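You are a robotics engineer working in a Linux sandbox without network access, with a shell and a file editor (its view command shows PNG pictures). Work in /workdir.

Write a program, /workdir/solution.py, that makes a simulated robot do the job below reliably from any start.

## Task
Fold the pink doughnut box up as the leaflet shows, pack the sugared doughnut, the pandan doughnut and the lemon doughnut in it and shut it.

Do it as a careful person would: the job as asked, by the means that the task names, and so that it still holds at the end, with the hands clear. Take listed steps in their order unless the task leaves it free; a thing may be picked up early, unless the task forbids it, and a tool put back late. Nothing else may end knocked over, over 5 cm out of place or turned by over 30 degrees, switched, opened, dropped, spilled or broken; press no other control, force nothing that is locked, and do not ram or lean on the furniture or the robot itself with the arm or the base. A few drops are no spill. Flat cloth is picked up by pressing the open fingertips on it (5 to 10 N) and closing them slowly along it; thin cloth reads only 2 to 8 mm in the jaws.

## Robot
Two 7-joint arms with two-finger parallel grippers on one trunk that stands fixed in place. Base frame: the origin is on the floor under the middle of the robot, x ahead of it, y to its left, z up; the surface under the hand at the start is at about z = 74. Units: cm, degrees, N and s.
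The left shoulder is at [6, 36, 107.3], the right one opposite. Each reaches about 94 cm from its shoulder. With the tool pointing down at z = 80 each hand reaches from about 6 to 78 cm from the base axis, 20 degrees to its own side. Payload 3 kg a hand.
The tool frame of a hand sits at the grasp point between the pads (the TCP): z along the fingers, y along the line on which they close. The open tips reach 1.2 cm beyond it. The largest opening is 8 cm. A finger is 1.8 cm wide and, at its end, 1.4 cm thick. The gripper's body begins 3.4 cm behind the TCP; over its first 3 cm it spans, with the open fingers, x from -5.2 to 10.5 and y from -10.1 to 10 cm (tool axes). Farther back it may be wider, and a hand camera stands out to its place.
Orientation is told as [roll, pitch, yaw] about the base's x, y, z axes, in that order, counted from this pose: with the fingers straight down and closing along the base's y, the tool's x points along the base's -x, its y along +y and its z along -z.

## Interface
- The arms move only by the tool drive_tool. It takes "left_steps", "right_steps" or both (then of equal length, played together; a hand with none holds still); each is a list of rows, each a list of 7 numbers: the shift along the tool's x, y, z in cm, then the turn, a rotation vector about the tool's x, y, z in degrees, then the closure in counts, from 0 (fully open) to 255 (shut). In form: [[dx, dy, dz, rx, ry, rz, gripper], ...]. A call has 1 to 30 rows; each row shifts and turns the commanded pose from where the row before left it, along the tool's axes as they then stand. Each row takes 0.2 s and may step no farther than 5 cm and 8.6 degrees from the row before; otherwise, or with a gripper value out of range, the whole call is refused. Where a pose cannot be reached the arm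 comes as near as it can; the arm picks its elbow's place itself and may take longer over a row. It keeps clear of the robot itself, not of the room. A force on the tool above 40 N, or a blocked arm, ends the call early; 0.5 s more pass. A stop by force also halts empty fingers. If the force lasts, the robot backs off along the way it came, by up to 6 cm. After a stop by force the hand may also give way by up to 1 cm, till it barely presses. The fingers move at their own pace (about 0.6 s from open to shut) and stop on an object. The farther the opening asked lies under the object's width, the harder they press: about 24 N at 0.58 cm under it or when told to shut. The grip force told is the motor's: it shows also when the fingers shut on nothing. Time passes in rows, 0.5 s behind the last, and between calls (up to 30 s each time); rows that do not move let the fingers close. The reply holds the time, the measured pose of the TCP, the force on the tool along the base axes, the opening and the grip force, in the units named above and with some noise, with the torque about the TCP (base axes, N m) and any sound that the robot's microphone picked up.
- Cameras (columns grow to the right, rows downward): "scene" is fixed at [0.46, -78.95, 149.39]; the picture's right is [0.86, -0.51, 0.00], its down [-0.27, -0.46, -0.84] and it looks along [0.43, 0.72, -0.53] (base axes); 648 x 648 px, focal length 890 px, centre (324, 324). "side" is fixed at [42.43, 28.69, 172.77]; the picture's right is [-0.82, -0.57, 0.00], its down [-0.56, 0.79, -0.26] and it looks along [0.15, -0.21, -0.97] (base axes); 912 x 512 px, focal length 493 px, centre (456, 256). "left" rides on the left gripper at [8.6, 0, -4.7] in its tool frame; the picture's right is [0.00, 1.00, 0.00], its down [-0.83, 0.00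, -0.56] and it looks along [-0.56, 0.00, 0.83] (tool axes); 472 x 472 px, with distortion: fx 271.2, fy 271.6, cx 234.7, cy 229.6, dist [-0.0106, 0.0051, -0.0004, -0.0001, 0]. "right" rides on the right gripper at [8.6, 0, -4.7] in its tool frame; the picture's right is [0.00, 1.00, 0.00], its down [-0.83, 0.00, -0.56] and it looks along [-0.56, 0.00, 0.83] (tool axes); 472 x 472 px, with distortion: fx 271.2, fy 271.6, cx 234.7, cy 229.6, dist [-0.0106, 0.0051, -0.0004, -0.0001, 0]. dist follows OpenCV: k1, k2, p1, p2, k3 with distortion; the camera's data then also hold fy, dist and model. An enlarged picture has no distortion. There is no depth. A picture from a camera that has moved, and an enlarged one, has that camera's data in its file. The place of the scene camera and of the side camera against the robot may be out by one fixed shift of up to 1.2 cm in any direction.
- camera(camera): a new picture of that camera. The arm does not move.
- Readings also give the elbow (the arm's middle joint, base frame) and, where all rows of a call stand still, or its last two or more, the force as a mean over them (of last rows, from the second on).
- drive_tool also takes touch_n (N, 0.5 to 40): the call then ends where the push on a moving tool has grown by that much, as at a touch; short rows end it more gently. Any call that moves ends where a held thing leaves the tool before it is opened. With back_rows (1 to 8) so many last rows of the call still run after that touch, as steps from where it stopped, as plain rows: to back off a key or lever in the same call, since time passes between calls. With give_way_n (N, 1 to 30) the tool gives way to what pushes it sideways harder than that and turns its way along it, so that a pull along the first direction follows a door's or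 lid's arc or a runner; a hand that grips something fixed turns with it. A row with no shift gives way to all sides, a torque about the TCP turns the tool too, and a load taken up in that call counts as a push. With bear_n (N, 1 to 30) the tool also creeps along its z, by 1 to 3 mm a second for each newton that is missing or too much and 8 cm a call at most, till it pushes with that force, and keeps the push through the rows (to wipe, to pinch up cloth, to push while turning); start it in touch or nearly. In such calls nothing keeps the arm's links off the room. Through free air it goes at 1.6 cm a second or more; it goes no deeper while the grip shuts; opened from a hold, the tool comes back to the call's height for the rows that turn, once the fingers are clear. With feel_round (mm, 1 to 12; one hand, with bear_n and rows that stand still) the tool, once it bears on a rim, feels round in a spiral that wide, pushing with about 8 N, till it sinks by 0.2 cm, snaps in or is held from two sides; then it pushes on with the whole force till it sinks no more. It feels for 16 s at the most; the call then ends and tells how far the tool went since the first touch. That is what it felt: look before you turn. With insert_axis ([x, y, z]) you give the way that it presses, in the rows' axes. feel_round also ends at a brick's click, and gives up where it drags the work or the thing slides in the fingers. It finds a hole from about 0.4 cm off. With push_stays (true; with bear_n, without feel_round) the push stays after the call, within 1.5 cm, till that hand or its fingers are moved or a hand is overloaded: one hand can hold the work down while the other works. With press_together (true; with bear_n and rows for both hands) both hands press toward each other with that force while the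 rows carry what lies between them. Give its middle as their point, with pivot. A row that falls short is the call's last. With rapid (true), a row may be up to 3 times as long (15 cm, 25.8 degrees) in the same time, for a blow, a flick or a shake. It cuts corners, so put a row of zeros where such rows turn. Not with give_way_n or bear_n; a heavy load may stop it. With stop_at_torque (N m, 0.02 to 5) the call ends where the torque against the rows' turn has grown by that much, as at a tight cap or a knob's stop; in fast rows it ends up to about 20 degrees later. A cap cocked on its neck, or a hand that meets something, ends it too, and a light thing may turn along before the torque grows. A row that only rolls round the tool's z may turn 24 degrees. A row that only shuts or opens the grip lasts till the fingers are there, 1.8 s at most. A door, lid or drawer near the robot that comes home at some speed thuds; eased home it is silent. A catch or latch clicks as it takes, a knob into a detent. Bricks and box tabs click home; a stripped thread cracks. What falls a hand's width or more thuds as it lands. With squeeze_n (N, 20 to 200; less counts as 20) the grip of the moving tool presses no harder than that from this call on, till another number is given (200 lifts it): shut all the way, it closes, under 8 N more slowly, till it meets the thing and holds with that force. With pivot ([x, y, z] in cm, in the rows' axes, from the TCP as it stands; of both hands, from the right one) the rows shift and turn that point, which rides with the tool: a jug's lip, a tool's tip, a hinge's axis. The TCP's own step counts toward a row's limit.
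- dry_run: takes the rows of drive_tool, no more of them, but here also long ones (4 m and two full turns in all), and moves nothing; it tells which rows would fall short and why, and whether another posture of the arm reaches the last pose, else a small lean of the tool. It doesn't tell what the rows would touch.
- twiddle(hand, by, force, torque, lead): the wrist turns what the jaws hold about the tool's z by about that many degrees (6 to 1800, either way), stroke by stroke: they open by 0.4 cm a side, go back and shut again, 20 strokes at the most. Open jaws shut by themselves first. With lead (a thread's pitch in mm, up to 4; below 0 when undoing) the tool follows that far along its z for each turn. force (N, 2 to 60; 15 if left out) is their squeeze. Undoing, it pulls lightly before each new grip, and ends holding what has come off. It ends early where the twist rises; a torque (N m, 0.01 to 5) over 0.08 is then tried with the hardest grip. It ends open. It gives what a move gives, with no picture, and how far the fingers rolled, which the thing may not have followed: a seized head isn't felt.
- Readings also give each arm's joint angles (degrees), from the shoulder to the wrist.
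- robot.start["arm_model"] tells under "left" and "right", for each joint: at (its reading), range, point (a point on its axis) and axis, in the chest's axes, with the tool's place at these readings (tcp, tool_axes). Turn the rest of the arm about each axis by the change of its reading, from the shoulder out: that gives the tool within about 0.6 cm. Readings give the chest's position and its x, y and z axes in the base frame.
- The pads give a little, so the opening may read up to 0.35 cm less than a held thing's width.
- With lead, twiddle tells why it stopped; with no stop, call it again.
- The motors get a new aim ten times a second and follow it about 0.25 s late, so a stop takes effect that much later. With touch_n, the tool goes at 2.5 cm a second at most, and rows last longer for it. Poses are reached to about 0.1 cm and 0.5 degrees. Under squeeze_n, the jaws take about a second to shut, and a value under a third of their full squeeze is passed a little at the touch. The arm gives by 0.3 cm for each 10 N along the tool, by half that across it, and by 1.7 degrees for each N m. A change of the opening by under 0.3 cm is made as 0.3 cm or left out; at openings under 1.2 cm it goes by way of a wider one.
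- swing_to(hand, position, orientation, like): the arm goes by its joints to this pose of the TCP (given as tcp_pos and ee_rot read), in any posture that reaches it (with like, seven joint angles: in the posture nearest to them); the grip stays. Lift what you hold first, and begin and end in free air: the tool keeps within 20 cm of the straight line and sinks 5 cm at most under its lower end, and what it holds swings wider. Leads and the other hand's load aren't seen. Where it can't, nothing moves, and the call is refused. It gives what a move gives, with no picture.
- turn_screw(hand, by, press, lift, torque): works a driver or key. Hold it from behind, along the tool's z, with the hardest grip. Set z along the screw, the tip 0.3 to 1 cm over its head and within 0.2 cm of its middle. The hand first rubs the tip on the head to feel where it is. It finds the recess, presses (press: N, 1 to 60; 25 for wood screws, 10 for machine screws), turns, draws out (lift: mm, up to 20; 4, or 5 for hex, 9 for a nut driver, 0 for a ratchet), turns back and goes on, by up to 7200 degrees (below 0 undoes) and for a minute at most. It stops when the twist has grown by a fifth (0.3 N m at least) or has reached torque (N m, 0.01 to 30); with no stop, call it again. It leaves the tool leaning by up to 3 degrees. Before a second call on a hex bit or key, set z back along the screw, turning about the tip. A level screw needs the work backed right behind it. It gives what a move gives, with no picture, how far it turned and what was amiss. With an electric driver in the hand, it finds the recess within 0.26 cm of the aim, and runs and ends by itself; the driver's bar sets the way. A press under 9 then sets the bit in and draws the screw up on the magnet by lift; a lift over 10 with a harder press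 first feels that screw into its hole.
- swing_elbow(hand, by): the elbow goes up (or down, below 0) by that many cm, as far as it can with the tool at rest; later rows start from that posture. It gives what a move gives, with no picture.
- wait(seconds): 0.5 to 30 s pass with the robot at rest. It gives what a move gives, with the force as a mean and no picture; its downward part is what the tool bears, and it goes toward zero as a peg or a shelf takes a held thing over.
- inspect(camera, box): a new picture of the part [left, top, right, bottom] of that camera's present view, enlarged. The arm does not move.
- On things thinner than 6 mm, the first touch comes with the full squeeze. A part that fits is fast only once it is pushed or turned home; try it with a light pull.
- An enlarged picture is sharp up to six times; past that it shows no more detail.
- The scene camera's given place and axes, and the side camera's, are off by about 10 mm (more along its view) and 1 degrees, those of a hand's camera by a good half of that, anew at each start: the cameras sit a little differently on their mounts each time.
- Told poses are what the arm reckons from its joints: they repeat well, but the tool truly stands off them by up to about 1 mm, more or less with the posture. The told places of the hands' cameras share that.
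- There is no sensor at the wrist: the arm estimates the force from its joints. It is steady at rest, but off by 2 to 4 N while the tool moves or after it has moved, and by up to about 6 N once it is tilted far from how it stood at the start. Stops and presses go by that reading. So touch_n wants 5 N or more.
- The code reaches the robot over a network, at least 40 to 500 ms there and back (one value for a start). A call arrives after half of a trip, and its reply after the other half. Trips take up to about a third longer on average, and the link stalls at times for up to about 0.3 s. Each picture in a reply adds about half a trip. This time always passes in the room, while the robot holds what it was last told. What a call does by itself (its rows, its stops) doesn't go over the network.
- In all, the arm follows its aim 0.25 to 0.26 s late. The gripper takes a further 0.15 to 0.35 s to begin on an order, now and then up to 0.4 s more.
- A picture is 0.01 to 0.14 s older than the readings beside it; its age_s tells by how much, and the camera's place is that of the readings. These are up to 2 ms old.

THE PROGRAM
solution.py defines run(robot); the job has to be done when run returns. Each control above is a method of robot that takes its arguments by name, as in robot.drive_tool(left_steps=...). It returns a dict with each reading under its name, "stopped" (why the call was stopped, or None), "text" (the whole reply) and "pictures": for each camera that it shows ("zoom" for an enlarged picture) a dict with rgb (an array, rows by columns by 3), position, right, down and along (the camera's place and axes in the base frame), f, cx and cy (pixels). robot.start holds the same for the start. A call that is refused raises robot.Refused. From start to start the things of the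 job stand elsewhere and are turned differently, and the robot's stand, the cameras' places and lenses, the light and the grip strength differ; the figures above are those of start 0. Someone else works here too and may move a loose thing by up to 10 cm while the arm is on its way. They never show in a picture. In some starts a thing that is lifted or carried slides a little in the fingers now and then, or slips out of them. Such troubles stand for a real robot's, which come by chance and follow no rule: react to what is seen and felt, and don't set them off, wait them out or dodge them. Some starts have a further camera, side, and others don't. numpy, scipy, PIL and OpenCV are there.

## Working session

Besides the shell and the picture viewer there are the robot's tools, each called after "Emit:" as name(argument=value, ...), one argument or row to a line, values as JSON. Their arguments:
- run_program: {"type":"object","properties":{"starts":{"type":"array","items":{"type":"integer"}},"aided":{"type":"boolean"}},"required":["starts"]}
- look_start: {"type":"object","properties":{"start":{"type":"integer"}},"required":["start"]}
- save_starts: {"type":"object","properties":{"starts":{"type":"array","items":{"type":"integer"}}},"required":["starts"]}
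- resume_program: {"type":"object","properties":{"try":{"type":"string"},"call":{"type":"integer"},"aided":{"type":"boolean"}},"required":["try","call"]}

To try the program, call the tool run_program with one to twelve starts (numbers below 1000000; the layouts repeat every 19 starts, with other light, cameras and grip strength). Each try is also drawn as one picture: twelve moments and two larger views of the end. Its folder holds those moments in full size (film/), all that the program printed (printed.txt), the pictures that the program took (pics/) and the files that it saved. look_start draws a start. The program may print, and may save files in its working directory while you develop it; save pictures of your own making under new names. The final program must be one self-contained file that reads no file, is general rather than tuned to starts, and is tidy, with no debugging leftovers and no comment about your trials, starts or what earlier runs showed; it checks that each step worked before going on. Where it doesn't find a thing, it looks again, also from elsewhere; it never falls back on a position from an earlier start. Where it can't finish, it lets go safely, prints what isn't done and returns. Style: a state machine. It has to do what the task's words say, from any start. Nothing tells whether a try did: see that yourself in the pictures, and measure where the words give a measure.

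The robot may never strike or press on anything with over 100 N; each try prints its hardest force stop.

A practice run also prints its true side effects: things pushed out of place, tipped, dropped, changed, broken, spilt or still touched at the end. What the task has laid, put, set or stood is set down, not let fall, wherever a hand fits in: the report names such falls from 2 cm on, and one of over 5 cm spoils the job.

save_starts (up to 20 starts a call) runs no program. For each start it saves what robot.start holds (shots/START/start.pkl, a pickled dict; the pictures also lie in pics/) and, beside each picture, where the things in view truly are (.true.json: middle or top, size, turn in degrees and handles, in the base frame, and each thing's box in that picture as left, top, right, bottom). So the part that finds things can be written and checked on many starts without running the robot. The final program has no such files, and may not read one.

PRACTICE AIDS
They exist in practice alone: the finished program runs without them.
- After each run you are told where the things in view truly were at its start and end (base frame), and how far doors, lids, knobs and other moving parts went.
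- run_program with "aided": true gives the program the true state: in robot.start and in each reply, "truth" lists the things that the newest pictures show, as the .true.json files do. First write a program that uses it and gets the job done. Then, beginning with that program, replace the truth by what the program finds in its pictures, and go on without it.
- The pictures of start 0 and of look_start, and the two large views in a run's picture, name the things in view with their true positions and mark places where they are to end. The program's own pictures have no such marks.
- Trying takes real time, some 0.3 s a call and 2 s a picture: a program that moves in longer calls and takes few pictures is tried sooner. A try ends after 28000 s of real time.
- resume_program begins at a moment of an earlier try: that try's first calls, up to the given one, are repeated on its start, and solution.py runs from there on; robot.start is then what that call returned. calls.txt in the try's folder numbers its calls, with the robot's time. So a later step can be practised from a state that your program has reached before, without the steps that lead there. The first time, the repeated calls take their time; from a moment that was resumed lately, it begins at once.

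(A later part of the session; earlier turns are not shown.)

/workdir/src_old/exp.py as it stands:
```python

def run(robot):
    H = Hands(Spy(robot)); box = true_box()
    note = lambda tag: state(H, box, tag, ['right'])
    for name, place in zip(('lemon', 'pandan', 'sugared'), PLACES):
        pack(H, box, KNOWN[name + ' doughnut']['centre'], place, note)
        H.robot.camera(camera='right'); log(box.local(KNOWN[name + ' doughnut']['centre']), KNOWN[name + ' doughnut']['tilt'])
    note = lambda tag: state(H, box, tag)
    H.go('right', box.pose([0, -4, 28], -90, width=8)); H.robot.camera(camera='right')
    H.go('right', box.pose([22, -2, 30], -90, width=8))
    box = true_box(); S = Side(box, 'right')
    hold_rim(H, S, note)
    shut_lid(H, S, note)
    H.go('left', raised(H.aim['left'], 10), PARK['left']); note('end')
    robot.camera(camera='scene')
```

```bash
cd /workdir; cat src/job.py src/aided.py src/dev.py
```

```text
# ---------------------------------------------------------------- the job
# What has to stay off the serving board in each place: (half length, front, back) in the box's frame.
FLAT_ZONE = ((25.5, -7, 7), (16.5, -8, 29))
FLAP_ZONE = ((27.5, -8.5, 8.5),)
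BOX_ZONE = ((15, -6, 12),)
SHOULDER = {'left': (6, 36), 'right': (6, -36)}
ATTEMPTS = 5
DOUGHNUTS = ('sugared', 'pandan', 'lemon')
Place = namedtuple('Place', 'x y z lean')    # for a doughnut in the box: where the TCP lets go, and how the hand leans
PLACES = (Place(0, 1.6, 3.85, 8), Place(-4.15, -1.9, 3.7, 0), Place(4.15, -1.9, 3.7, 0))


def clearance(box, zone, points):
    x, y, _ = box.local(points).T
    return min(np.hypot(np.maximum(abs(x) - half, 0), y - np.clip(y, front, back)).min() for half, front, back in zone)


def apart(a, b):
    """How far the card of a box moves between two frames."""
    return np.linalg.norm(a.o - b.o) + abs(wrap(a.yaw - b.yaw)) / 4


class Job:
    """The state machine. A state acts, looks at what came of it and names the next state, or raises Trouble."""

    def __init__(self, robot):
        self.robot, self.H = robot, Hands(robot)
        self.eyes = Eyes(robot, self.H)
        self.grip, self.failures = None, Counter()

    @property
    def box(self):
        return self.eyes.box

    def run(self, state=('survey',)):
        while state:
            try:
                if self.failures[state]:
                    self.recover()
                state = getattr(self, state[0])(*state[1:])
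            except (Trouble, self.robot.Refused) as trouble:
                self.failures[state] += 1
                print(f'{" ".join(state)}: {trouble}')
                if self.failures[state] >= ATTEMPTS:
                    return self.give_up(state)
        print('The box is folded, packed and shut.')

    def recover(self):
        self.withdraw()
        if self.box:
            self.eyes.look(*self.eyes.loose)

    def give_up(self, state):
        try:
            self.withdraw()
        except (Trouble, self.robot.Refused) as trouble:
            print(f'The hands are not clear: {trouble}')
        print(f'Not done: {" ".join(state)} and all that comes after it.')

    # ------------------------------------------------------------ hands to and from the box
    def lookout(self, hand):
        """High over that end of the box, with the camera looking along it."""
        return End(Frame(self.box.o, -90), hand).pose([21, 0, 35], 0, width=8)

    def post(self, *hands):
        """Sends free hands up to their lookouts."""
        H = self.H
        H.move({h: [Pose(np.r_[H.aim[h].p[:2], max(H.aim[h].p[2], TABLE + 28)], H.aim[h].R), self.lookout(h)]
                for h in hands})
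        for hand in hands:
            H.settle(hand)

    def let_go(self):
        H, (kind, hand), self.grip = self.H, self.grip, None
        H.go(hand, H.shifted(hand, 0, max(3.5, H.width(hand))))
        H.go(hand, H.shifted(hand, 6 * UP - (4 if kind == 'side' else 0) * self.box.R[:, 1]))
        return hand

    def release(self):
        if self.grip:
            self.post(self.let_go())

    def withdraw(self):
        """Takes both hands away from wherever they are; one that is hemmed in gets a second turn."""
        H, waiting = self.H, sorted(SIDE, key=lambda h: bool(self.grip) and h == self.grip[1])
        self.grip = None
        for hand in waiting:
            pinching = .1 < H.width(hand) < 2 and H.reply[hand + '_grip_force'] > 5
            if self.box and H.aim[hand].p[2] < TABLE + 27:
                with suppress(Trouble):
                    H.go(hand, H.shifted(hand, 0, 3.5 if pinching else None))
                    H.go(hand, H.shifted(hand, -8 * H.aim[hand].R[:, 2]), step=2)
        for hand in 2 * waiting if self.box else ():
            with suppress(Trouble):
                H.go(hand, H.shifted(hand, max(0, TABLE + 28 - H.aim[hand].p[2]) * UP + [0, -6 * SIDE[hand], 0]),
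                     self.lookout(hand))
                H.settle(hand)
                waiting = [h for h in waiting if h != hand]
            if not waiting:
                break

    def approach(self, hand, way):
        """Brings a hand near along way(box), and again if the box has been moved in the meantime."""
        for _ in range(4):
            box = self.box
            self.H.go(hand, *way(box))
            self.eyes.look()
            if apart(box, self.box) < 1.2:
                return
            self.post(hand)
        raise Trouble('the box does not stay in its place')

    def hold(self, kind, hand):
        """Has the other hand hold the box, in one of four ways, for work at this hand's end."""
        H, holder = self.H, OTHER[hand]
        if self.grip != (kind, holder):
            self.release()
            if kind == 'rim':
                self.approach(holder, lambda box: [rim_press(End(box, hand), z) for z in (16, 3)])
                H.press(holder, rim_press(End(self.box, hand)), 22)
            elif kind == 'side':
                self.approach(holder, lambda box: [side_grip(End(box, hand), *yz, 4.5) for yz in ((-10, 19), (-6, 5))])
                pinch_side(H, End(self.box, hand))
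            else:
                self.approach(holder, lambda box: [front_grip(End(box, hand), kind == 'front', *yz, 7)
                                                   for yz in ((-11, 22), (-11, 12), (-7.5, 6))])
                pinch_front(H, End(self.box, hand), kind == 'front')
                self.eyes.angles['front'] = 90
            self.grip = kind, holder
            self.eyes.look()
        return End(self.box, hand)

    def tow(self, x, y, yaw, zone):
        """Tows the box by its front wall to the first place left of (x, y) that it can reach clear of the board."""
        start, doughnuts = self.box, list(self.eyes.doughnuts.values())
        needed = min(7.7, clearance(start, zone, doughnuts) - .2)
        yaw = start.yaw + wrap(yaw - start.yaw)
        for y in np.arange(y, y + 30, .5):
            goal, turn = Frame([x, y, TABLE], yaw), Frame([min(x, start.o[0]), y, TABLE], start.yaw)
            passed = [Frame(a.o + k * (b.o - a.o), a.yaw + k * (b.yaw - a.yaw))
                      for a, b in ((start, turn), (turn, goal)) for k in np.linspace(0, 1, 15)]
            if clearance(goal, zone, doughnuts) > 7.7 and all(clearance(f, zone, doughnuts) > needed for f in passed):
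                break
        if apart(start, goal) > 3:
            cramped = np.hypot(*(start.world([0, -8, 0])[:2] - SHOULDER['left'])) < 30
            E = self.hold('tow', 'left' if cramped else 'right')
            self.H.go(E.other, *[front_grip(End(f, E.hand), False) for f in (turn, goal)], step=1.5, turn=5)
            self.eyes.box = goal
            self.release()
            self.eyes.look()
            if apart(self.box, goal) > 3:
                raise Trouble('the box has not come along')

    def verify(self, least, **expected):
        """Looks at the panels that were just folded."""
        self.eyes.angles.update(expected)
        self.eyes.look(*expected)
        for panel in expected:
            if self.eyes.angles[panel] < least:
                raise Trouble(f'the panel "{panel}" stands at {self.eyes.angles[panel]:.0f} degrees')

    # ------------------------------------------------------------ doughnuts
    def seek(self, name):
        """Looks for a doughnut from over its last place, then from farther round."""
        H, eyes = self.H, self.eyes
        last, box = eyes.doughnuts[name][:2], self.box.o[:2]
        for x, y in (last - [8, 0], box - [6, 6], box - [8, 22], last - [14, 12], last - [-2, 12], box - [16, 0]):
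            H.go('right', raised(H.aim['right'], max(0, TABLE + 26 - H.aim['right'].p[2])),
                 Pose(np.array([np.clip(x, 30, 62), min(y, 18), TABLE + 28]), DOWNWARD, 7.5))
            if name in eyes.find_doughnuts():
                return
        raise Trouble(f'the {name} doughnut is nowhere to be seen')

    def free_place(self):
        """The first place in the box that no doughnut lies on."""
        inside = [self.box.local(p) for name, p in self.eyes.doughnuts.items() if self.eyes.packed(name)]
        return max(PLACES, key=lambda place: min([4.6] + [np.hypot(*(p[:2] - place[:2])) for p in inside]))

    def grip_bearing(self, name):
        """The hand's turn that keeps its fingers off the other doughnuts and its body off the box."""
        spot, others = self.eyes.doughnuts[name], [p for n, p in self.eyes.doughnuts.items() if n != name]

        def room(turn):
            across = np.outer([-1, 1], [-sin(turn), cos(turn), 0])
            fingers = min(np.hypot(*(spot + 4.5 * a - p)[:2]) for a in across for p in others) - 3.4
            return min(.5, fingers, clearance(self.box, ((11, -6, 12),), spot + 10 * across) - 3)
        return max((0, 20, -20, 40, -40, 60, -60, 80), key=room) - 90

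    def take(self, name, lean):
        H, eyes = self.H, self.eyes

        def over(height, back=0):
            return Frame(eyes.doughnuts[name], bearing).pose([0, -back, height], -90, lean)
        for height, back in ((12, 4), (6, 1)):
            for _ in range(3):
                spot, bearing = eyes.doughnuts[name], self.grip_bearing(name)
                H.go('right', over(height, back))
                if name not in eyes.find_doughnuts():
                    raise Trouble(f'the {name} doughnut is no longer in its place')
                if np.linalg.norm(eyes.doughnuts[name] - spot) < 2:
                    break
        H.go('right', over(4), over(.8), step=2)
        grip_doughnut(H, over(.8))
        H.go('right', over(5), step=1.5)

    def put(self, name, place):
        H, eyes = self.H, self.eyes
        x, y, z, lean = place

        def over(y, z, width=None, x=x):
            return self.box.pose([x, y, z], -90, lean, width=width)

        def carry(*poses, step):
            H.go('right', *poses, step=step)
            if not holds_doughnut(H):
                raise Trouble(f'the {name} doughnut has slipped out of the fingers')
        carry(over(-4, 7.5, x=23), step=2.5)
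        eyes.look()
        carry(over(-4, 11.5, x=22), over(-4, 11.5), step=2.5)
        eyes.look()
        front = min(y, -.5)
        H.go('right', over(front, 11), over(front, z + 2), over(min(y, .5), z + .5), over(y, z), step=1)
        H.go('right', *[over(y, z, 5.8)] * 3)
        eyes.doughnuts[name] = self.box.world([x, y, 1.35])
        H.go('right', over(min(y, .5), z + 1), over(front, z + 4), over(front, 14, 7.5), step=2)
        H.go('right', self.box.pose([x, -3, 24], -90, width=8))
        if name not in eyes.find_doughnuts() or not eyes.packed(name):
            raise Trouble(f'the {name} doughnut is not in the box')

    # ------------------------------------------------------------ the states
    def survey(self):
        H, eyes = self.H, self.eyes
        for y in (0, 14, -14):
            H.move({h: [Pose(np.array([33, 10 + y - 18 * SIDE[h], TABLE + 38]), DOWNWARD, 8)] for h in SIDE})
            views = eyes.views()
            if eyes.find_blank(views):
                break
        else:
            raise Trouble('the flat box is nowhere to be seen')
        middle = Frame(self.box.world([0, 5, 0]), -90)
        H.move({h: [End(middle, h).pose([16, -8, 25], -45)] for h in SIDE})
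        views += eyes.views()
        self.post(*SIDE)
        eyes.study(views + eyes.views())
        return 'raise_front',

    def at_front(self, x, y, bearing):
        """One hand presses on the blank while the other comes round to its front wall.
        Gives that hand, the wall's hinge and the way that the hand came."""
        hand = 'right' if np.hypot(*(self.box.world([0, -20, 0])[:2] - SHOULDER['right'])) < 78 else 'left'
        k = SIDE[hand]
        self.approach(OTHER[hand], lambda box: [presser(box, -k * x, y, 90 + k * bearing, z) for z in (20, 4)])
        self.H.press(OTHER[hand], presser(self.box, -k * x, y, 90 + k * bearing), 24)
        hinge = self.box.child(3 * k, -5.65, -90)
        aside = Frame(self.box.world([0, -14, 0]), np.clip(self.box.yaw, -120, -60))
        way = [Pose(aside.world(p), hinge.pose([0, 0, 0], 0).R, 0) for p in ([24 * k, 2, 22], [14 * k, -2, 11])]
        self.H.go(hand, *way)
        return hand, hinge, way

    def raise_front(self):
        if self.eyes.angles['front'] < 12:
            hand, hinge, way = self.at_front(0, 7, 90)
            lift_front(self.H, hand, hinge)
            self.H.go(hand, *way[::-1])
            self.post(*SIDE)
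            self.verify(12, front=25)
        return 'front_wall',

    def front_wall(self):
        hand, hinge, way = self.at_front(4, 9.5, 45)
        crease_front(self.H, hand, hinge, int(np.clip(self.eyes.angles['front'] - 5, 15, 60)))
        self.H.go(hand, *way[::-1])
        self.post(*SIDE)
        self.verify(80, front=87)
        return 'turn_blank',

    def turn_blank(self):
        self.tow(self.eyes.far - 37, 16, -45, FLAT_ZONE)
        return 'back_wall',

    def back_wall(self):
        H = self.H
        self.approach('right', lambda box: [presser(box, 20, 0, 0, z) for z in (22, 4)])
        H.press('right', presser(self.box, 20, 0, 0), 20)
        fold_back(H, self.box, self.eyes.angles['back'])
        self.post(*SIDE)
        self.verify(76, back=86)
        return 'square_blank',

    def square_blank(self):
        self.tow(min(51, self.eyes.far - 24), 20, -90, FLAP_ZONE)
        return 'ears', 'right'

    def ears(self, hand):
        E, angles = self.hold('front', hand), self.eyes.angles
        if angles[hand + ' front ear'] < 65:
            fold_front_ear(self.H, E)
        if angles[hand + ' back ear'] < 65:
            fold_back_ear(self.H, E)
        self.post(hand)
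        self.verify(65, **{hand + ' front ear': 88, hand + ' back ear': 85})
        return ('ears', 'left') if hand == 'right' else ('raise_flap', 'left')

    def raise_flap(self, hand):
        if self.eyes.angles[hand + ' outer'] < 22:
            lift_flap(self.H, self.hold('front', hand))
            self.post(hand)
            self.verify(22, **{hand + ' outer': 35})
        return 'side_wall', hand

    def side_wall(self, hand):
        H, E, angles = self.H, self.hold('front', hand), self.eyes.angles
        heard = H.heard
        roll_flap(H, E, angles[hand + ' outer'], angles[hand + ' top'] + angles[hand + ' inner'])
        for retry in range(3):
            if retry:
                work_wall(H, E, EASE)
                if self.grip:
                    self.let_go()
                    prop_back(H, E, angles['back'])
            work_wall(H, E, CLAMP)
            if H.width(hand) > 1.3:
                break
            work_wall(H, E, PUSH_HOME)
            if H.heard > heard:
                break
        leave_wall(H, E)
        if not self.grip:
            leave_back(H, E)
        self.post(*([hand] if self.grip else SIDE))
        angles.update({hand + ' ' + p: 90 for p in ('front ear', 'back ear')}, back=90)
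        self.verify(70, **{hand + ' ' + p: 90 for p in ('outer', 'top', 'inner')})
        return ('raise_flap', 'right') if hand == 'left' else ('bring_near',)

    def bring_near(self):
        if self.box.o[1] > 24:
            self.tow(min(50, self.eyes.far - 24), 20, -90, BOX_ZONE)
        return 'wing', 'right'

    def wing(self, hand):
        fold_wing(self.H, self.hold('front' if hand == 'right' else 'side', hand))
        self.post(hand)
        self.verify(84, **{hand + ' wing': 92})
        return ('wing', 'left') if hand == 'right' else ('tuck',)

    def tuck(self):
        angles = self.eyes.angles
        fold_tuck(self.H, self.hold('side', 'left'), angles['lid'], angles['tuck'])
        self.post('left')
        angles.update(lid=-38, tuck=77)
        self.release()
        self.eyes.look('lid', 'tuck')
        if angles['tuck'] < 62 or angles['lid'] > -24:
            raise Trouble('the tuck flap is not creased or the lid is not wide open')
        return 'pack', DOUGHNUTS[0]

    def pack(self, name):
        H, eyes = self.H, self.eyes
        self.seek(name)
        if not eyes.packed(name):
            place = self.free_place()
            self.take(name, place.lean)
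            self.put(name, place)
        return ('shut',) if name == DOUGHNUTS[-1] else ('pack', DOUGHNUTS[DOUGHNUTS.index(name) + 1])

    def shut(self):
        self.post('right')
        self.eyes.look('lid', 'tuck')
        angles = self.eyes.angles
        shut_lid(self.H, self.hold('rim', 'left'), angles['lid'], angles['tuck'])
        self.post('left')
        angles.update(lid=90, tuck=90)
        self.release()
        self.H.wait(20)
        self.verify(85, lid=90)


def run(robot):
    Job(robot).run()


# ---------------------------------------------------------------- aided eyes (development only)
TABLE, HALF = 74., .125
EDGES = [30,24,25.5,25,23.5,29,30,29,24.5,40,35,33.5,24.5,25.5,29,29.5,25,30.5,30.5]
BLANKS = [(52.3,26.1,-143),(45.2,28.8,-116),(40,4.5,-85),(46.8,15.1,-56),(41.5,20.3,-73),(43.1,25.9,-90),(51.3,22.4,-108),(53.9,27.4,-67),(47.8,19.6,-115),(59.2,24.7,-126),(54.4,26,-108),(55.9,30.4,-14),(43.5,17.6,-135),(43.2,23.1,-99),(47.8,14,-30),(48.1,13.5,-71),(44.9,26.6,-117),(44.7,18.7,-126),(50.6,24.2,-56)]
NAMES = ['front', 'back', 'lid', 'tuck'] + [h + ' ' + p for h in SIDE for p in ('front ear', 'back ear', 'outer', 'top', 'inner', 'wing')]
class Eyes:
    def __init__(s, robot, H):
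        s.robot, s.H, s.box, s.angles, s.loose = robot, H, None, {n: 0. for n in NAMES}, ()
    def views(s):
        return [s.robot.camera(camera=h) for h in SIDE if s.H.pose(h).p[2] > TABLE + 9]
    def look(s, *free):
        s.views(); s.box = true_box(); s.angles.update(true_angles())
    def find_blank(s, views):
        s.box = true_box(); return True
    def study(s, views):
        s.box = true_box()
        i = np.argmin([np.hypot(*(s.box.o[:2] - b[:2])) + abs(s.box.yaw - b[2]) for b in BLANKS]); s.far = EDGES[i] + 49
        s.doughnuts = {n: np.array(KNOWN[n + ' doughnut']['centre']) for n in DOUGHNUTS}
    def find_doughnuts(s):
        s.robot.camera(camera='right'); s.doughnuts = {n: np.array(KNOWN[n + ' doughnut']['centre']) for n in DOUGHNUTS}
        log('   doughnuts', *[s.box.local(p) for p in s.doughnuts.values()]); return DOUGHNUTS
    def packed(s, n):
        return all(abs(s.box.local(s.doughnuts[n])[:2]) < [10, 5.5])


# ---------------------------------------------------------------- development only
import sys, pickle, time
np.set_printoptions(precision=2, suppress=True, linewidth=200)
LOG = open('log.txt', 'w')
_print = print
def log(*a): _print(*a, file=LOG, flush=True)
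def print(*a): _print(*a); log('PRINT', *a)
def panel_name(n):
    return n.replace('pink doughnut box ', '').replace('lid wing', 'wing').replace('wall top', 'top').replace(' wall', '').replace(' flap', '')
def short(n): return n.replace('right ', 'R').replace('left ', 'L').replace(' ear', 'E')
ATTEMPTS = 3
class Late(Exception): pass
KNOWN = {}; SHOTS = []; JOB = []
def true_box(z=74.):
    t = KNOWN['pink doughnut box']
    return Frame([t['centre'][0], t['centre'][1], z], t['yaw'])
def true_angles(): return {panel_name(n): t['now'] for n, t in KNOWN.items() if 'now' in t}
class Spy:
    def __init__(s, r):
        s.r = r; s.start = r.start; s.Refused = r.Refused; s.n = 0; s.last = {}; s.note(r.start); s.t0 = time.time()
    def note(s, rep):
        for t in rep.get('truth', []): KNOWN[t['name']] = dict(t, call=s.n)
    def __getattr__(s, k):
        f = getattr(s.r, k)
        def g(*a, **kw):
            rep = f(*a, **kw); s.n += 1; s.note(rep)
            if rep.get('clock', 0) > 1600: raise Late
            names, fr = [], sys._getframe(1)
            while fr and fr.f_code.co_name != 'run':
                if fr.f_code.co_name not in ('go', 'move', 'wait', 'views', 'carry', '<listcomp>'): names.append(fr.f_code.co_name)
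                fr = fr.f_back
            tag = '/'.join(names[::-1][:3])
            if k == 'camera':
                SHOTS.append(dict(n=s.n, tag=tag, hand=kw['camera'], known={a: dict(b) for a, b in KNOWN.items()}, pose=tuple(JOB[0].H.pose(kw['camera']))[:2] if kw['camera'] in SIDE else None,
                                  cam={a: b for a, b in rep['pictures'][kw['camera']].items() if a != 'rgb'}))
                pickle.dump(SHOTS, open('shots.pkl', 'wb'))
            if k in ('drive_tool', 'wait', 'swing_to'): s.state(rep, tag + '*' * (k == 'swing_to'), [h for h in SIDE if h + '_steps' in kw or kw.get('hand') == h])
            odd = [l for l in rep['text'].split('\n') if k != 'dry_run' and ('short' in l or 'sound' in l or 'heard' in l or 'microphone' in l or l.startswith('stopped'))]
            if odd: log('   !', s.n, ' '.join(odd)[:200])
            return rep
        return g
    def state(s, rep, tag, hands):
        f = lambda v, k: ','.join(f'{x:.{k}f}' for x in v)
        F = JOB[0].box or Frame([0, 0, 0], 0); A = true_angles()
        ch = {n: a for n, a in A.items() if abs(a - s.last.get(n, 0)) >= 2}; s.last.update(ch)
        b = KNOWN.get('pink doughnut box')
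        bs = f"box({f(F.local(b['centre']), 1)})y{wrap(b['yaw'] - F.yaw):.0f}" + (f"t{b['tilt']}" if b['tilt'] else '') + ('' if b['call'] == s.n else '?') if b else ''
        hs = ' '.join(f"{h[0].upper()}({f(F.local(rep[h + '_tcp_pos']), 2 if 'lift' in tag or 'feel' in tag else 1)})F({f(np.array(rep[h + '_wrist_force']) @ F.R, 0)})w{rep[h + '_grip_width']:.1f}J({f(rep[h + '_joint angles'], 0)})" for h in hands)
        log(f"{s.n} {tag} t{rep['clock']:.0f} {hs} {bs}", ' '.join(f'{short(n)}={a:.0f}' for n, a in sorted(ch.items())))
def run(robot):
    spy = Spy(robot); job = Job(spy); JOB.append(job)
    with suppress(Late): job.run(*START(job))
    log('real seconds', time.time() - spy.t0, 'cpu', time.process_time())
def START(job): return ()
```

```bash
cd /workdir; cat w v lg build.sh; cat src/exp.py; ./w 071_start17 205 245 230
```

```text
#!/bin/bash
# w run first last [width] [J] : log lines of calls first..last
awk -v a=$2 -v b=$3 '{n=($1=="!")?$2:$1; if (n ~ /^[0-9]+$/) c=n+0; if (c>=a && c<=b) print}' /workdir/runs/$1/log.txt | sed -E "$([ -z "$5" ] && echo 's/J\([^)]*\)//g;') s/\(the readings are.*//; s/; the commanded pose.*//; s/^([0-9]+) [a-z_]+\/([a-z_]+\/)?/\1 /; s/ box\(-?0\.[0-2],-?0\.[0-2],0\.[12]\)y-?[01]\??//" | cut -c1-${4:-150}
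#!/bin/bash
# v run pattern [width] : log lines without joint angles
sed -E 's/J\([^)]*\)//g; s/\(the readings are.*//; s/; the commanded pose.*//' /workdir/runs/$1*/log.txt | sed -n "$2" | cut -c1-${3:-170}
#!/bin/bash
cut -c1-${1:-200} $(ls -d /workdir/runs/* | tail -1)/log.txt
#!/bin/bash
cd /workdir/src && cat "$@" > ../solution.py && python3 -m py_compile ../solution.py


def show(tag):
    A = true_angles(); H = JOB[0].H
    log('      ', tag, ' '.join(f'{k}={A[n]:.1f}' for k, n in (('b', 'back'), ('f', 'front'), ('o', 'left outer'), ('t', 'left top'), ('i', 'left inner'), ('bE', 'left back ear'))),
        f"z={JOB[0].box.local(H.pose('left').p)[2]:.2f} w={H.width('left'):.2f} Fz={H.force('left')[2]:.0f} heard={H.heard} R={H.force('right') @ JOB[0].box.R} yaw={wrap(true_box().yaw - JOB[0].box.yaw):.1f}")
def START(job):
    H, eyes = job.H, job.eyes
    eyes.look(); job.grip = ('front', 'right'); E = End(job.box, 'left')
    def pose(x, z, lean=0, at=(0, 0, 0), width=8, y=-.8, tilt=8):
        return turned(E.pose([x, y, z], -90, lean, 0, at, width), E.box.R[:, 0], tilt, E.box.world([0, y, z]))
    def clamp(x, z, width):
        H.go(E.hand, pose(x, z, width=width), step=.4); H.wait(.5); show(f'clamp {x} {z} {width}')
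    def stay(*ts):
        for t in ts:
            H.wait(t); show(f'wait {t}')
            if H.heard: raise Late
    H.closure['left'] = H.counts(.9)
    show('start')
    clamp(10.4, 4, 0)
    job.release(); show('released'); 
    O = End(job.box, 'right')
    lay_hand(H, O, 10, 0)
    H.go('right', level(O, 18, 11.5, 4.1, 3), level(O, 10, 11.5, 4.1, 3), step=2); show('behind')
    for y in (9.2, 8.8, 8.4, 8.0, 7.6):
        H.go('right', level(O, 10, y, 4.1, 3), step=.5); show(f'push {y}')
        if true_angles()['back'] > 89: break
    clamp(10.4, 4, .9); clamp(10.4, 3, .9); stay(2, 3)
    return None,
205 work_wall t623 L(-9.5,-0.8,4.0)F(2,1,3)w2.6 box(0.3,-0.6,0.1)y-3 Linner=107 Ltop=52
206 work_wall t624  box(0.3,-0.6,0.1)y-3 
207 work_wall t625 L(-10.0,-0.8,3.9)F(2,0,0)w1.4 box(0.4,-0.6,0.2)y-3 Linner=117 Louter=90 Ltop=57
208 work_wall t626  box(0.4,-0.6,0.2)y-3 
209 work_wall t628 L(-10.3,-0.8,4.0)F(2,-1,0)w0.9t1 Linner=120 Ltop=59 Rwing=4
210 work_wall t629 t1 
211 work_wall t631 L(-10.4,-0.8,4.0)F(1,-1,0)w1.0 box(0.2,-0.5,0.2)y-3 Rwing=2
212 work_wall t632  box(0.2,-0.5,0.2)y-3 
213 work_wall t634 L(-10.3,-0.8,3.8)F(-1,-6,19)w1.0 box(0.2,-0.5,0.2)y-3 Linner=110 Ltop=70
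214 work_wall t635  box(0.2,-0.4,0.2)y-3 
215 work_wall t637 L(-10.3,-0.8,3.9)F(2,-1,2)w2.2 box(-0.0,-0.4,0.1)y-3 Linner=104 Ltop=63
216 work_wall t638  box(-0.0,-0.4,0.1)y-3 
217 work_wall t640 L(-9.9,-0.8,4.0)F(0,-0,-1)w2.6 box(-0.1,-0.5,0.2)y-3 Linner=98 Ltop=61
218 work_wall t641  box(-0.1,-0.4,0.2)y-3 
219 work_wall t642 L(-8.9,-0.8,4.0)F(0,0,-1)w3.8 box(0.4,-0.4,0.1)y-3 Linner=94 Louter=87 Ltop=53
220 work_wall t644  box(0.4,-0.4,0.1)y-3 
221 work_wall t645 L(-9.0,-0.8,4.0)F(0,0,-1)w3.8 box(0.4,-0.4,0.1)y-3 
222 work_wall t646  box(0.4,-0.4,0.1)y-3 
223 work_wall t648 L(-9.5,-0.8,3.9)F(2,-0,1)w2.5 box(0.3,-0.5,0.1)y-3 Linner=104 Ltop=56
224 work_wall t649  box(0.4,-0.5,0.1)y-3 
225 work_wall t650 L(-10.0,-0.8,3.9)F(2,-0,-1)w1.5 box(0.4,-0.4,0.2)y-3 Linner=113 Louter=90 Ltop=60
226 work_wall t651  box(0.3,-0.4,0.2)y-3 
227 work_wall t653 L(-10.3,-0.8,4.0)F(2,-1,-1)w0.9t1 Linner=116 Ltop=64 Rwing=4
228 work_wall t654 t1 
229 work_wall t656 L(-10.3,-0.9,4.0)F(1,-1,-1)w0.9 box(0.3,-0.1,0.2)y-1 
230 work_wall t657  box(0.3,-0.1,0.2)y-1 
231 work_wall t659 L(-10.3,-0.8,4.0)F(2,-7,21)w0.9 box(0.3,-0.1,0.2)y-1 
232 work_wall t660  box(0.3,-0.1,0.2)y-1 
233 work_wall t662 L(-10.3,-0.7,4.0)F(1,-1,-1)w2.2 box(-0.3,-0.3,0.1)y-2 Linner=106 Ltop=58 Rwing=2
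234 work_wall t663  box(-0.3,-0.3,0.1)y-2 
235 leave_wall t666 L(-24.0,-3.1,14.0)F(1,1,0)w3.0 box(-12.0,-11.7,5.7)y3t81 LbackE=82 LfrontE=87 Linner=71 Louter=54 Ltop=39
236 leave_back t667 R(18.9,2.6,20.4)F(4,-3,1)w8.0 box(-12.0,-11.6,5.7)y3t82 back=82 lid=5
237 post t671 L(-21.0,0.1,35.0)F(1,-1,0)w8.0 R(21.0,0.1,35.0)F(0,-1,1)w8.0 box(-12.0,-11.6,5.7)y3t82 
238 settle* t673 L(-21.0,0.1,35.0)F(0,-1,2)w8.0 box(-12.0,-11.6,5.7)y3t82 
239 settle* t675 R(21.0,0.1,35.0)F(2,-2,1)w8.0 box(-12.0,-11.6,5.7)y3t82 
PRINT side_wall left: the panel "left outer" stands at 52 degrees
242 withdraw t678 L(-21.0,1.1,35.0)F(1,0,0)w8.0 box(0.0,0.0,5.7)y0t82 
243 withdraw t680 R(21.0,-1.1,35.0)F(2,-2,1)w8.0 box(0.0,0.0,5.7)y0t82 
```

```bash
cd /workdir; ./w 071_start27 78 110 230
```

```text
78 fold_back t183 L(4.4,31.3,3.8)F(-1,-2,-1)w0.0 
79 walk t185 L(4.4,31.3,1.7)F(0,-1,0)w0.0 
80 walk t186 L(4.3,31.3,1.2)F(-3,-2,4)w0.0 
81 walk t188 L(4.4,31.3,1.4)F(-0,-0,-2)w0.0 
82 walk t189 L(4.4,30.8,1.3)F(1,-0,-2)w0.0 
83 walk t190 L(4.3,30.4,1.2)F(1,0,-1)w0.0 
84 walk t191 L(4.3,30.3,1.3)F(1,0,-2)w0.0 
85 walk t192 L(4.4,30.1,1.3)F(1,1,-2)w0.0 
86 walk t192 L(4.4,30.1,1.3)F(2,2,-1)w0.0 
87 walk t193 L(4.3,30.0,1.3)F(1,5,-1)w0.0 
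88 walk t196 L(4.8,29.9,1.8)F(-3,5,-1)w0.0 
89 fold_back t200 L(4.5,27.4,10.4)F(-0,2,-3)w0.0 back=15 lid=13 tuck=4
90 fold_back t204 L(3.1,12.4,20.3)F(1,2,-1)w0.0 back=48 lid=37
91 fold_back t209 L(-0.9,1.8,8.3)F(-0,-1,3)w0.0 back=79 lid=100 tuck=-1
   ! 91 stopped in row 24 (left hand): the force on the tool passed its limit at 40 N 
PRINT back_wall: stopped in row 24 (left hand): the force on the tool passed its limit at 40 N 
92 withdraw t210 L(-0.9,1.8,8.3)F(-0,-1,3)w0.0 
93 withdraw t211 L(-0.9,5.2,15.6)F(2,0,-3)w0.0 box(0.1,-1.6,0.1)y4 back=54 lid=60
94 withdraw t212 R(19.8,0.1,1.7)F(-2,0,4)w8.0 box(0.1,-1.6,0.1)y4 
95 withdraw t214 R(23.2,0.2,9.0)F(-3,0,1)w8.0 box(0.1,-1.8,0.1)y4 
96 withdraw t217 L(-14.8,14.8,34.9)F(-0,-1,-0)w8.0 box(0.1,-2.1,0.1)y4 back=41 lid=52
97 settle* t218 L(-14.8,14.9,34.9)F(-1,-1,-1)w8.0 box(0.1,-2.1,0.1)y4 
98 withdraw t221 R(14.9,-14.9,34.9)F(-1,1,1)w8.0 box(0.1,-2.1,0.1)y4 
101 approach t224 R(19.5,0.1,5.8)F(1,2,5)w8.0 
103 press t225 R(19.5,-0.0,2.6)F(-1,1,2)w8.0 
104 press t226 R(19.5,0.1,1.7)F(-3,-1,15)w8.0 
105 press t227 R(19.5,0.1,1.7)F(-3,-3,18)w8.0 
106 press t228 R(19.5,0.1,1.7)F(-3,-6,22)w8.0 
107 fold_back t231 L(4.5,26.5,11.7)F(1,1,-3)w0.0 
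108 fold_back t236 L(3.1,12.3,20.2)F(1,1,-2)w0.0 
109 fold_back t242 L(-0.8,2.7,5.0)F(-0,-2,15)w0.0 box(0.0,1.5,0.1)y-3 back=56 front=47 Lwing=-8 lid=139 Rwing=-8 tuck=-11
110 fold_back t244 L(-0.8,2.3,4.4)F(-2,-1,18)w0.0 box(0.0,1.5,0.1)y-3 back=64 front=33 Lwing=-10 Rwing=-10 tuck=-24
```

```bash
cd /workdir; for r in runs/068_* runs/071_*; do echo -n "$(basename $r): "; grep -E '^[0-9]+ back_wall/fold_back t' $r/log.txt | head -6 | sed -E 's/.*y-?[0-9]+(t[0-9]+)?\??//' | tr '\n' '|' | cut -c1-170; echo; done
```

```text
068_start0:  | back=14 lid=15 tuck=5| back=65| back=138 LbackE=-3 lid=5 RbackE=-3| back=142 LbackE=-10 RbackE=-10| back=146 LbackE=-24 RbackE=-24|

068_start11:  | back=16 lid=13 tuck=4| back=55 lid=27| back=137 lid=13| back=141 LbackE=-8 RbackE=-8| back=144 LbackE=-19 RbackE=-19|

068_start13:  | back=16 lid=13 tuck=4| back=67 lid=10| back=138 LbackE=-3 lid=1 RbackE=-3| back=142 LbackE=-10 RbackE=-10| back=146 LbackE=-22 RbackE=-22|

068_start14:  | | | | | |

068_start2:  | back=14 lid=15 tuck=6| back=57 lid=23 tuck=3| back=140 LbackE=-5 lid=17 RbackE=-5| back=145 LbackE=-15 lid=11 RbackE=-15| back=149 front=81 LbackE=-30 lid=6 RbackE=-30

068_start22:  | back=15 lid=14 tuck=4| back=66 lid=12| back=138 LbackE=-3 lid=3 RbackE=-3| back=142 LbackE=-10 RbackE=-10| back=146 LbackE=-24 RbackE=-24|

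068_start27:  | back=15 lid=13 tuck=4| back=61 lid=18| back=137 LbackE=-2 lid=8 RbackE=-2| back=142 LbackE=-9 RbackE=-9| back=145 LbackE=-20 RbackE=-20|

068_start4:  | back=15 lid=13 tuck=4| back=64| back=138 LbackE=-3 lid=5 RbackE=-3| back=143 LbackE=-12 RbackE=-12| back=147 LbackE=-26 RbackE=-26|

068_start7:  | back=16 lid=12 tuck=4| back=68 lid=9| back=137 LbackE=-2 lid=1 RbackE=-2| back=142 LbackE=-9 RbackE=-9| back=146 LbackE=-24 RbackE=-24|

068_start9:  | back=15 lid=14 tuck=5| back=62 lid=17| back=137 LbackE=-2 lid=7 RbackE=-2| back=142 LbackE=-8 RbackE=-8| back=146 LbackE=-22 RbackE=-22|

071_start10:  | back=15 lid=13 tuck=4| back=65| back=137 LbackE=-2 lid=4 RbackE=-2| back=142 LbackE=-9 RbackE=-9| back=146 LbackE=-22 RbackE=-22|

071_start11: 
071_start12:  | back=15 lid=14 tuck=5| back=66| back=138 LbackE=-3 lid=3 RbackE=-3| back=142 LbackE=-10 RbackE=-10| back=146 LbackE=-23 RbackE=-23|

071_start13:  | back=16 lid=13 tuck=4| back=64| back=138 LbackE=-3 lid=6 RbackE=-3| back=142 LbackE=-10 RbackE=-10| back=146 LbackE=-24 RbackE=-24|

071_start14:  | back=15 lid=14 tuck=5| back=67 lid=9 tuck=3| back=137 lid=1| back=141 LbackE=-8 RbackE=-8| back=145 LbackE=-21 RbackE=-21|

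071_start16:  | back=15 lid=14 tuck=5| back=51 lid=33| back=139 LbackE=-4 lid=16 RbackE=-4| back=143 LbackE=-13 lid=14 RbackE=-13| back=147 front=80 LbackE=-26 lid=9 RbackE=-26|

071_start17:  | back=15 lid=14 tuck=5| back=62 lid=18| back=138 LbackE=-3 lid=7 RbackE=-3| back=142 LbackE=-10 RbackE=-10| back=146 LbackE=-24 RbackE=-24|

071_start2:  | back=15 lid=13 tuck=4| back=64| back=138 LbackE=-3 lid=5 RbackE=-3| back=142 LbackE=-11 RbackE=-11| back=146 LbackE=-24 RbackE=-24|

071_start22:  | back=15 lid=14 tuck=5| back=53 lid=28| back=137 LbackE=-2 lid=14 RbackE=-2| back=142 LbackE=-9 RbackE=-9| back=145 front=84 LbackE=-20 lid=12 RbackE=-20|

071_start27:  | back=15 lid=13 tuck=4| back=48 lid=37| back=79 lid=100 tuck=-1| | |

071_start4: 
071_start7:  | back=15 lid=14 tuck=5| back=48 lid=37| back=138 LbackE=-3 lid=17 RbackE=-3| back=142 LbackE=-10 RbackE=-10| back=145 front=83 LbackE=-22 lid=11 RbackE=-22|
```

```bash
cd /workdir; ./w 071_start27 55 78 230; ls runs/071_start27/pics | head -40
```

```text
55 post t151 L(-19.1,-8.6,35.0)F(1,0,-1)w8.0 R(19.3,8.5,35.0)F(-1,-1,3)w8.0 box(-0.1,0.5,0.1)y0 
56 settle* t153 R(19.2,8.5,35.0)F(-0,-1,3)w8.0 box(-0.1,0.5,0.1)y0 
59 hold t156 L(-0.0,-7.4,10.2)F(1,-0,-2)w7.0 
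62 hold t159 L(-0.1,-5.6,4.2)F(0,-1,-1)w0.3 front=90
63 hold t160 L(-0.1,-5.6,4.2)F(0,-1,-1)w0.3 
65 tow t166 L(10.1,-13.3,4.2)F(0,-1,3)w0.3 box(4.8,-11.1,0.1)y69 
66 release t167 L(0.1,-5.6,4.1)F(0,-1,0)w3.5 box(0.3,0.1,0.2)y0 front=85
67 release t168 L(0.1,-5.6,10.2)F(1,0,-2)w3.5 box(0.3,0.1,0.2)y0 
68 release t170 L(-14.8,14.8,35.0)F(0,-1,-1)w8.0 box(0.3,0.1,0.2)y0 
69 release* t173 L(-14.8,14.9,35.0)F(-0,-2,0)w8.0 box(0.3,0.1,0.2)y0 
72 approach t176 R(19.8,0.1,5.9)F(-0,1,3)w8.0 
74 press t177 R(19.7,-0.0,2.5)F(-2,1,2)w8.0 
75 press t178 R(19.7,0.1,1.7)F(-4,-2,11)w8.0 
76 press t179 R(19.7,0.1,1.7)F(-5,-3,17)w8.0 
77 press t180 R(19.7,0.1,1.7)F(-5,-5,20)w8.0 
78 fold_back t183 L(4.4,31.3,3.8)F(-1,-2,-1)w0.0 
000_left.json
000_left.png
000_right.json
000_right.png
000_scene.json
000_scene.png
000_side.json
000_side.png
002_left.json
002_left.png
003_right.json
003_right.png
005_left.json
005_left.png
006_right.json
006_right.png
010_left.json
010_left.png
011_right.json
011_right.png
013_right.json
013_right.png
046_left.json
046_left.png
047_right.json
047_right.png
050_right.json
050_right.png
071_left.json
071_left.png
072_right.json
072_right.png
074_left.json
074_left.png
075_right.json
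075_right.png
079_right.json
079_right.png
086_left.json
086_left.png
```

```bash
cd /workdir; ./w 071_start11 46 66 250 J; echo; ./w 071_start4 52 75 250 J
```

```text
46 crease_front t132  box(0.3,0.7,0.1)y2 
47 crease_front t135 R(2.9,-9.5,5.5)F(-3,2,0)w0.0J(24,56,26,91,-18,15,-25) box(0.3,0.7,0.2)y2 front=85 LfrontE=-1 RfrontE=-1
48 crease_front t136 R(2.9,-9.5,10.5)F(-2,2,-0)w0.0J(21,51,30,93,-19,19,-23) box(0.3,0.7,0.2)y2 
49 front_wall t138 R(18.1,-30.0,22.0)F(-1,-0,0)w0.0J(8,33,25,92,-16,59,-38) box(0.3,0.7,0.2)y2 
50 post t142 L(-5.1,20.5,35.0)F(-0,-1,1)w8.0J(2,-6,-19,122,-2,63,-106) R(5.1,-20.4,35.0)F(-1,-1,0)w8.0J(17,26,32,84,-14,74,-40) box(0.3,0.6,0.2)y2 
53 hold t147 L(0.1,-11.0,25.4)F(0,1,1)w7.0J(108,-26,-86,131,-31,56,29) 
   ! 53 stopped in row 12 (left hand): the force on the tool passed its limit at 40 N 
PRINT turn_blank: stopped in row 12 (left hand): the force on the tool passed its limit at 40 N 
54 withdraw t148 L(0.1,-11.0,25.4)F(0,0,2)w7.0J(107,-26,-86,131,-32,56,29) 
55 withdraw t150 L(-0.3,-10.1,29.6)F(1,1,1)w7.0J(101,-24,-77,127,-31,64,29) 
   ! 55 stopped in row 4 (right hand): the force on the tool passed its limit at 52 N 
56 withdraw t152 L(-4.4,20.4,34.6)F(1,-2,2)w8.0J(80,-57,-75,116,-53,88,-70) 
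57 settle* t156 L(-4.5,20.4,34.6)F(-1,0,1)w8.0J(5,-4,-23,121,-1,64,-107) 
58 withdraw t158 R(4.4,-20.8,35.0)F(-2,0,1)w8.0J(18,26,32,83,-15,74,-39) 
61 hold t164 L(0.1,-10.9,23.2)F(-0,1,2)w7.0J(111,-30,-90,132,-37,54,33) 
   ! 61 stopped in row 13 (left hand): the force on the tool passed its limit at 40 N 
PRINT turn_blank: stopped in row 13 (left hand): the force on the tool passed its limit at 40 N 
62 withdraw t164 L(0.0,-10.9,23.2)F(1,0,1)w7.0J(111,-30,-90,132,-37,55,32) 
63 withdraw t166 L(-0.2,-10.0,28.7)F(1,1,1)w7.0J(103,-29,-80,128,-34,64,31) 
   ! 63 stopped in row 4 (right hand): the force on the tool passed its limit at 40 N 
64 withdraw t169 L(-4.4,20.5,34.8)F(0,-0,1)w8.0J(81,-59,-74,116,-55,89,-69) 
65 settle* t172 L(-4.4,20.4,34.7)F(0,0,2)w8.0J(4,-4,-21,121,-1,64,-107) 
66 withdraw t174 R(4.4,-20.7,35.0)F(-1,3,-1)w8.0J(18,27,32,83,-15,75,-39) 

52 walk t80 R(3.17,-13.59,1.23)F(0,-3,2)w0.0J(52,35,11,124,-16,22,50) 
53 walk t81 R(3.14,-13.47,1.24)F(0,-3,2)w0.0J(52,35,11,124,-16,22,50) 
54 walk t82 R(3.14,-13.30,1.24)F(-1,-3,2)w0.0J(51,35,11,124,-16,22,50) 
55 walk t83 R(3.13,-13.17,1.19)F(1,-2,3)w0.0J(51,35,11,124,-16,22,50) 
56 walk t84 R(3.12,-13.15,1.20)F(0,-7,4)w0.0J(51,35,11,124,-16,22,50) 
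57 walk t87 R(2.69,-13.00,1.50)F(6,-7,4)w0.0J(62,37,3,116,-16,37,70) front=5
58 lift_front t91 R(2.96,-9.87,5.23)F(-1,-4,-1)w0.0J(92,35,-32,128,-41,4,92) box(-0.0,0.3,0.1)y1 front=57
59 lift_front t94 R(3.04,-15.03,2.71)F(-1,1,1)w0.0J(104,38,-38,133,-41,0,99) box(-0.0,0.3,0.1)y1 front=26
60 raise_front t96 R(24.0,-12.0,21.9)F(1,-1,-1)w0.0J(41,-9,3,148,1,41,26) box(-0.0,0.3,0.1)y1 
61 post t101 L(-19.9,6.2,35.0)F(1,0,-2)w8.0J(-5,-34,-3,148,-2,65,-97) R(20.1,-6.1,34.8)F(0,1,0)w8.0J(47,-8,-2,125,-0,63,-45) 
62 settle* t103 R(20.1,-6.1,34.9)F(0,1,1)w8.0J(33,-8,11,125,2,63,-47) 
65 approach t106 L(-3.9,9.3,5.7)F(2,-0,-1)w8.0J(10,21,-3,137,41,39,-147) 
67 press t107 L(-3.9,9.3,2.5)F(1,1,1)w8.0J(9,26,-2,136,43,36,-150) 
68 press t109 L(-3.9,9.3,1.8)F(1,-5,18)w8.0J(9,27,-1,135,44,36,-150) 
69 press t110 L(-3.9,9.3,1.8)F(0,-7,24)w8.0J(9,27,-1,135,44,36,-150) 
70 at_front t114 R(14.0,-16.0,10.9)F(0,0,1)w0.0J(34,11,22,145,-10,25,47) 
71 crease_front t116 R(3.0,-14.9,2.8)F(-1,-0,-0)w0.0J(86,34,-23,128,-68,9,118) 
72 crease_front t122 R(3.0,-2.8,4.0)F(2,-11,6)w0.0J(55,38,1,114,-32,19,68) box(0.1,0.7,0.1)y2 front=140 LfrontE=-6 RfrontE=-6
73 crease_front t123 R(2.9,-2.7,3.9)F(3,-12,7)w0.0J(55,38,1,114,-32,19,68) box(0.1,0.7,0.1)y2 front=142 LfrontE=-10 RfrontE=-10
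74 crease_front t154  box(0.1,0.7,0.1)y2 front=145 LfrontE=-19 RfrontE=-19
75 crease_front t185  box(0.1,0.7,0.1)y2 
```

```bash
cd /workdir; cat /tmp/t5.py; cat fake.py
```

```text
import sys,time,re,json,glob; sys.path.insert(0,'/workdir')
from fake import *
for f in ('core','aided','moves','job'): exec(open(f'/workdir/src/{f}.py').read())
import fake
def layout(i):
    T={}
    for f in glob.glob(f'/workdir/shots/{i}/pics/*.true.json'):
        for t in json.load(open(f))['things']: T[t['name']]=t
    return {n: np.array(T[n+' doughnut']['centre']) for n in ('sugared','pandan','lemon')}
class Eyes(Eyes):
    def views(s): return []
    def find_doughnuts(s): return DOUGHNUTS
    def look(s,*f): pass
    def find_blank(s,v): b=BLANKS[I]; s.box=Frame([b[0],b[1],74],b[2]); return True
    def study(s,v): s.far=EDGES[I]+49; s.doughnuts=layout(I)
class F2(Fake):
    def reply(s):
        r=super().reply()
        for h in SIDE:
            if s.w[h]==0: r[h+"_grip_width"]=.6
        r['text']='click' if s.n % 50 > 46 else ''; s.n += 1; return r
    def drive_tool(s,**kw):
        r=super().drive_tool(**kw); b=s.brief()
        names,fr=[],sys._getframe(1)
        while fr.f_code.co_name!='run':
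            if fr.f_code.co_name not in ('go','move'): names.append(fr.f_code.co_name)
            fr=fr.f_back
        b=' '.join(x for x in re.split(' (?=[LR]:)',b) if re.search('SHORT|r7[12]',x))
        if b: OUT.append(('/'.join(names[::-1]),b))
        if names[0]=='tow': OUT.append(('to',str(np.round(s.arms['left'].p[:2]))))
        return r
for I in eval(sys.argv[1]):
    OUT=[]; j=Job(F2()); print=lambda *a:OUT.append(('P',a[0])) if 'shut.' not in a[0] else 0; j.run(); del print
    seen={}
    for n,b in OUT: seen.setdefault(n,[]).append(b)
    print(I,j.box.o[:2],' | '.join(f'{n} {b[0] if n!="to" else b[1::2] if 0 else sorted(set(b))}' for n,b in seen.items()))
"""Kinematics-only stand-in for the robot: follows rows by differential IK and notes where it falls short."""
import pickle, numpy as np
from scipy.spatial.transform import Rotation as Rot
S0 = pickle.load(open('/workdir/shots/5/start.pkl', 'rb'))
def rodr(k, a):
    K = np.array([[0, -k[2], k[1]], [k[2], 0, -k[0]], [-k[1], k[0], 0]])
    return np.eye(3) + np.sin(a) * K + (1 - np.cos(a)) * K @ K
def logR(R):
    v = np.array([R[2, 1] - R[1, 2], R[0, 2] - R[2, 0], R[1, 0] - R[0, 1]]) / 2
    s = np.linalg.norm(v); a = np.arctan2(s, (np.trace(R) - 1) / 2)
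    return v if s < 1e-9 else v * a / s
class Arm:
    def __init__(s, hand):
        m = S0['arm_model'][hand]; s.at = np.radians(m['at']); s.ax = np.array(m['axis']); s.ax /= np.linalg.norm(s.ax, axis=1)[:, None]
        s.pt = np.array(m['point']) + [0, 0, 107.29]; s.rng = np.radians(m['range']); s.tcp = np.array(S0[hand + '_tcp_pos'])
        s.R0 = Rot.from_matrix(np.array(m['tool_axes']).T).as_matrix(); s.q = s.at.copy(); s.p, s.R = s.fk(s.q)[:2]
    def fk(s, q):
        R, t, A, P = np.eye(3), np.zeros(3), [], []
        for i in range(7):
            A.append(R @ s.ax[i]); P.append(R @ s.pt[i] + t)
            Q = rodr(s.ax[i], q[i] - s.at[i]); t = R @ (s.pt[i] - Q @ s.pt[i]) + t; R = R @ Q
        p = R @ s.tcp + t; A, P = np.array(A), np.array(P)
        return p, R @ s.R0, np.vstack([np.cross(A, p - P).T / 30, A.T]), P
    def solve(s, p, R):
        q = s.q.copy(); lo, hi = s.rng.T.copy(); lo[3] = np.radians(27); mid, half = (lo + hi) / 2, (hi - lo) / 2
        for it in range(25):
            pp, RR, J, P = s.fk(q); e = np.r_[(p - pp) / 30, logR(R @ RR.T)]
            if it > 1 and np.abs(e).max() < 1e-3: break
            free = np.ones(7)
            for _ in range(2):
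                Jf = J * free; G = Jf.T @ np.linalg.inv(Jf @ Jf.T + 1e-3 * np.eye(6))
                u = (q - mid) / half; pull = -.1 * u ** 7 * (it < 2); pull[2] -= .01 * q[2] * (it < 2)
                dq = G @ e + (np.eye(7) - G @ Jf) @ (pull * free)
                hit = ((q + dq < lo) | (q + dq > hi)) & ((q <= lo + 1e-6) | (q >= hi - 1e-6))
                if not hit.any(): break
                free[hit] = 0
            q = np.clip(q + dq * min(1, .3 / max(1e-9, np.abs(dq).max())), lo, hi)
        s.jump = np.degrees(np.abs(q - s.q).max()); s.q = q; s.P = P
        return np.linalg.norm(e[:3]) * 30, np.degrees(np.linalg.norm(e[3:]))
class Fake:
    Refused = RuntimeError
    def __init__(s):
        s.arms = {h: Arm(h) for h in ('left', 'right')}; s.w = {'left': 8, 'right': 8}; s.n = 0; s.clock = 0; s.reset(); s.start = s.reply(); s.trace = []
    def reset(s): s.worst = {h: dict(short=0, reach=0, jump=0, margin=999, joint=0) for h in s.arms}
    def reply(s):
        r = dict(stopped=None, text='', clock=s.clock)
        for h, a in s.arms.items():
            r.update({h + '_tcp_pos': a.p, h + '_ee_rot': Rot.from_matrix(a.R @ np.diag([-1., 1, -1])).as_euler('xyz', degrees=True), h + '_wrist_force': np.zeros(3),
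                      h + '_grip_width': s.w[h], h + '_grip_force': 2., h + '_joint angles': np.degrees(a.q)})
        return r
    def wait(s, seconds): s.clock += seconds; return s.reply()
    def swing_to(s, hand, position, orientation, like):
        a = s.arms[hand]; a.q = np.radians(like)
        for _ in range(4): a.solve(a.p, a.R)
        return s.reply()
    def drive_tool(s, **kw):
        for h, a in s.arms.items():
            for row in kw.get(h + '_steps', []):
                a.p = a.p + a.R @ row[:3]; a.R = a.R @ Rot.from_rotvec(row[3:6], degrees=True).as_matrix(); s.w[h] = 8 * (1 - row[6] / 255)
                d, t = a.solve(a.p, a.R); W = s.worst[h]
                m = np.degrees(np.minimum(a.q - a.rng[:, 0], a.rng[:, 1] - a.q))
                if m.min() < W['margin']: W['margin'], W['joint'] = m.min(), m.argmin() + 1
                W['short'] = max(W['short'], d, t / 3); W['reach'] = max(W['reach'], np.linalg.norm(a.P[4] - a.P[0])); W['jump'] = max(W['jump'], a.jump)
                s.trace.append((h, a.p, a.R, s.w[h]))
        return s.reply()
    def brief(s):
        out = ' '.join(f"{h[0].upper()}:r{W['reach']:.0f}" + (f" SHORT{W['short']:.1f}" if W['short'] > .15 else '') + (f" j{W['joint']}m{W['margin']:.0f}" if W['margin'] < 8 else '') + (f" jump{W['jump']:.0f}" if W['jump'] > 30 else '') for h, W in s.worst.items() if W['reach'])
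        s.reset(); return out
```

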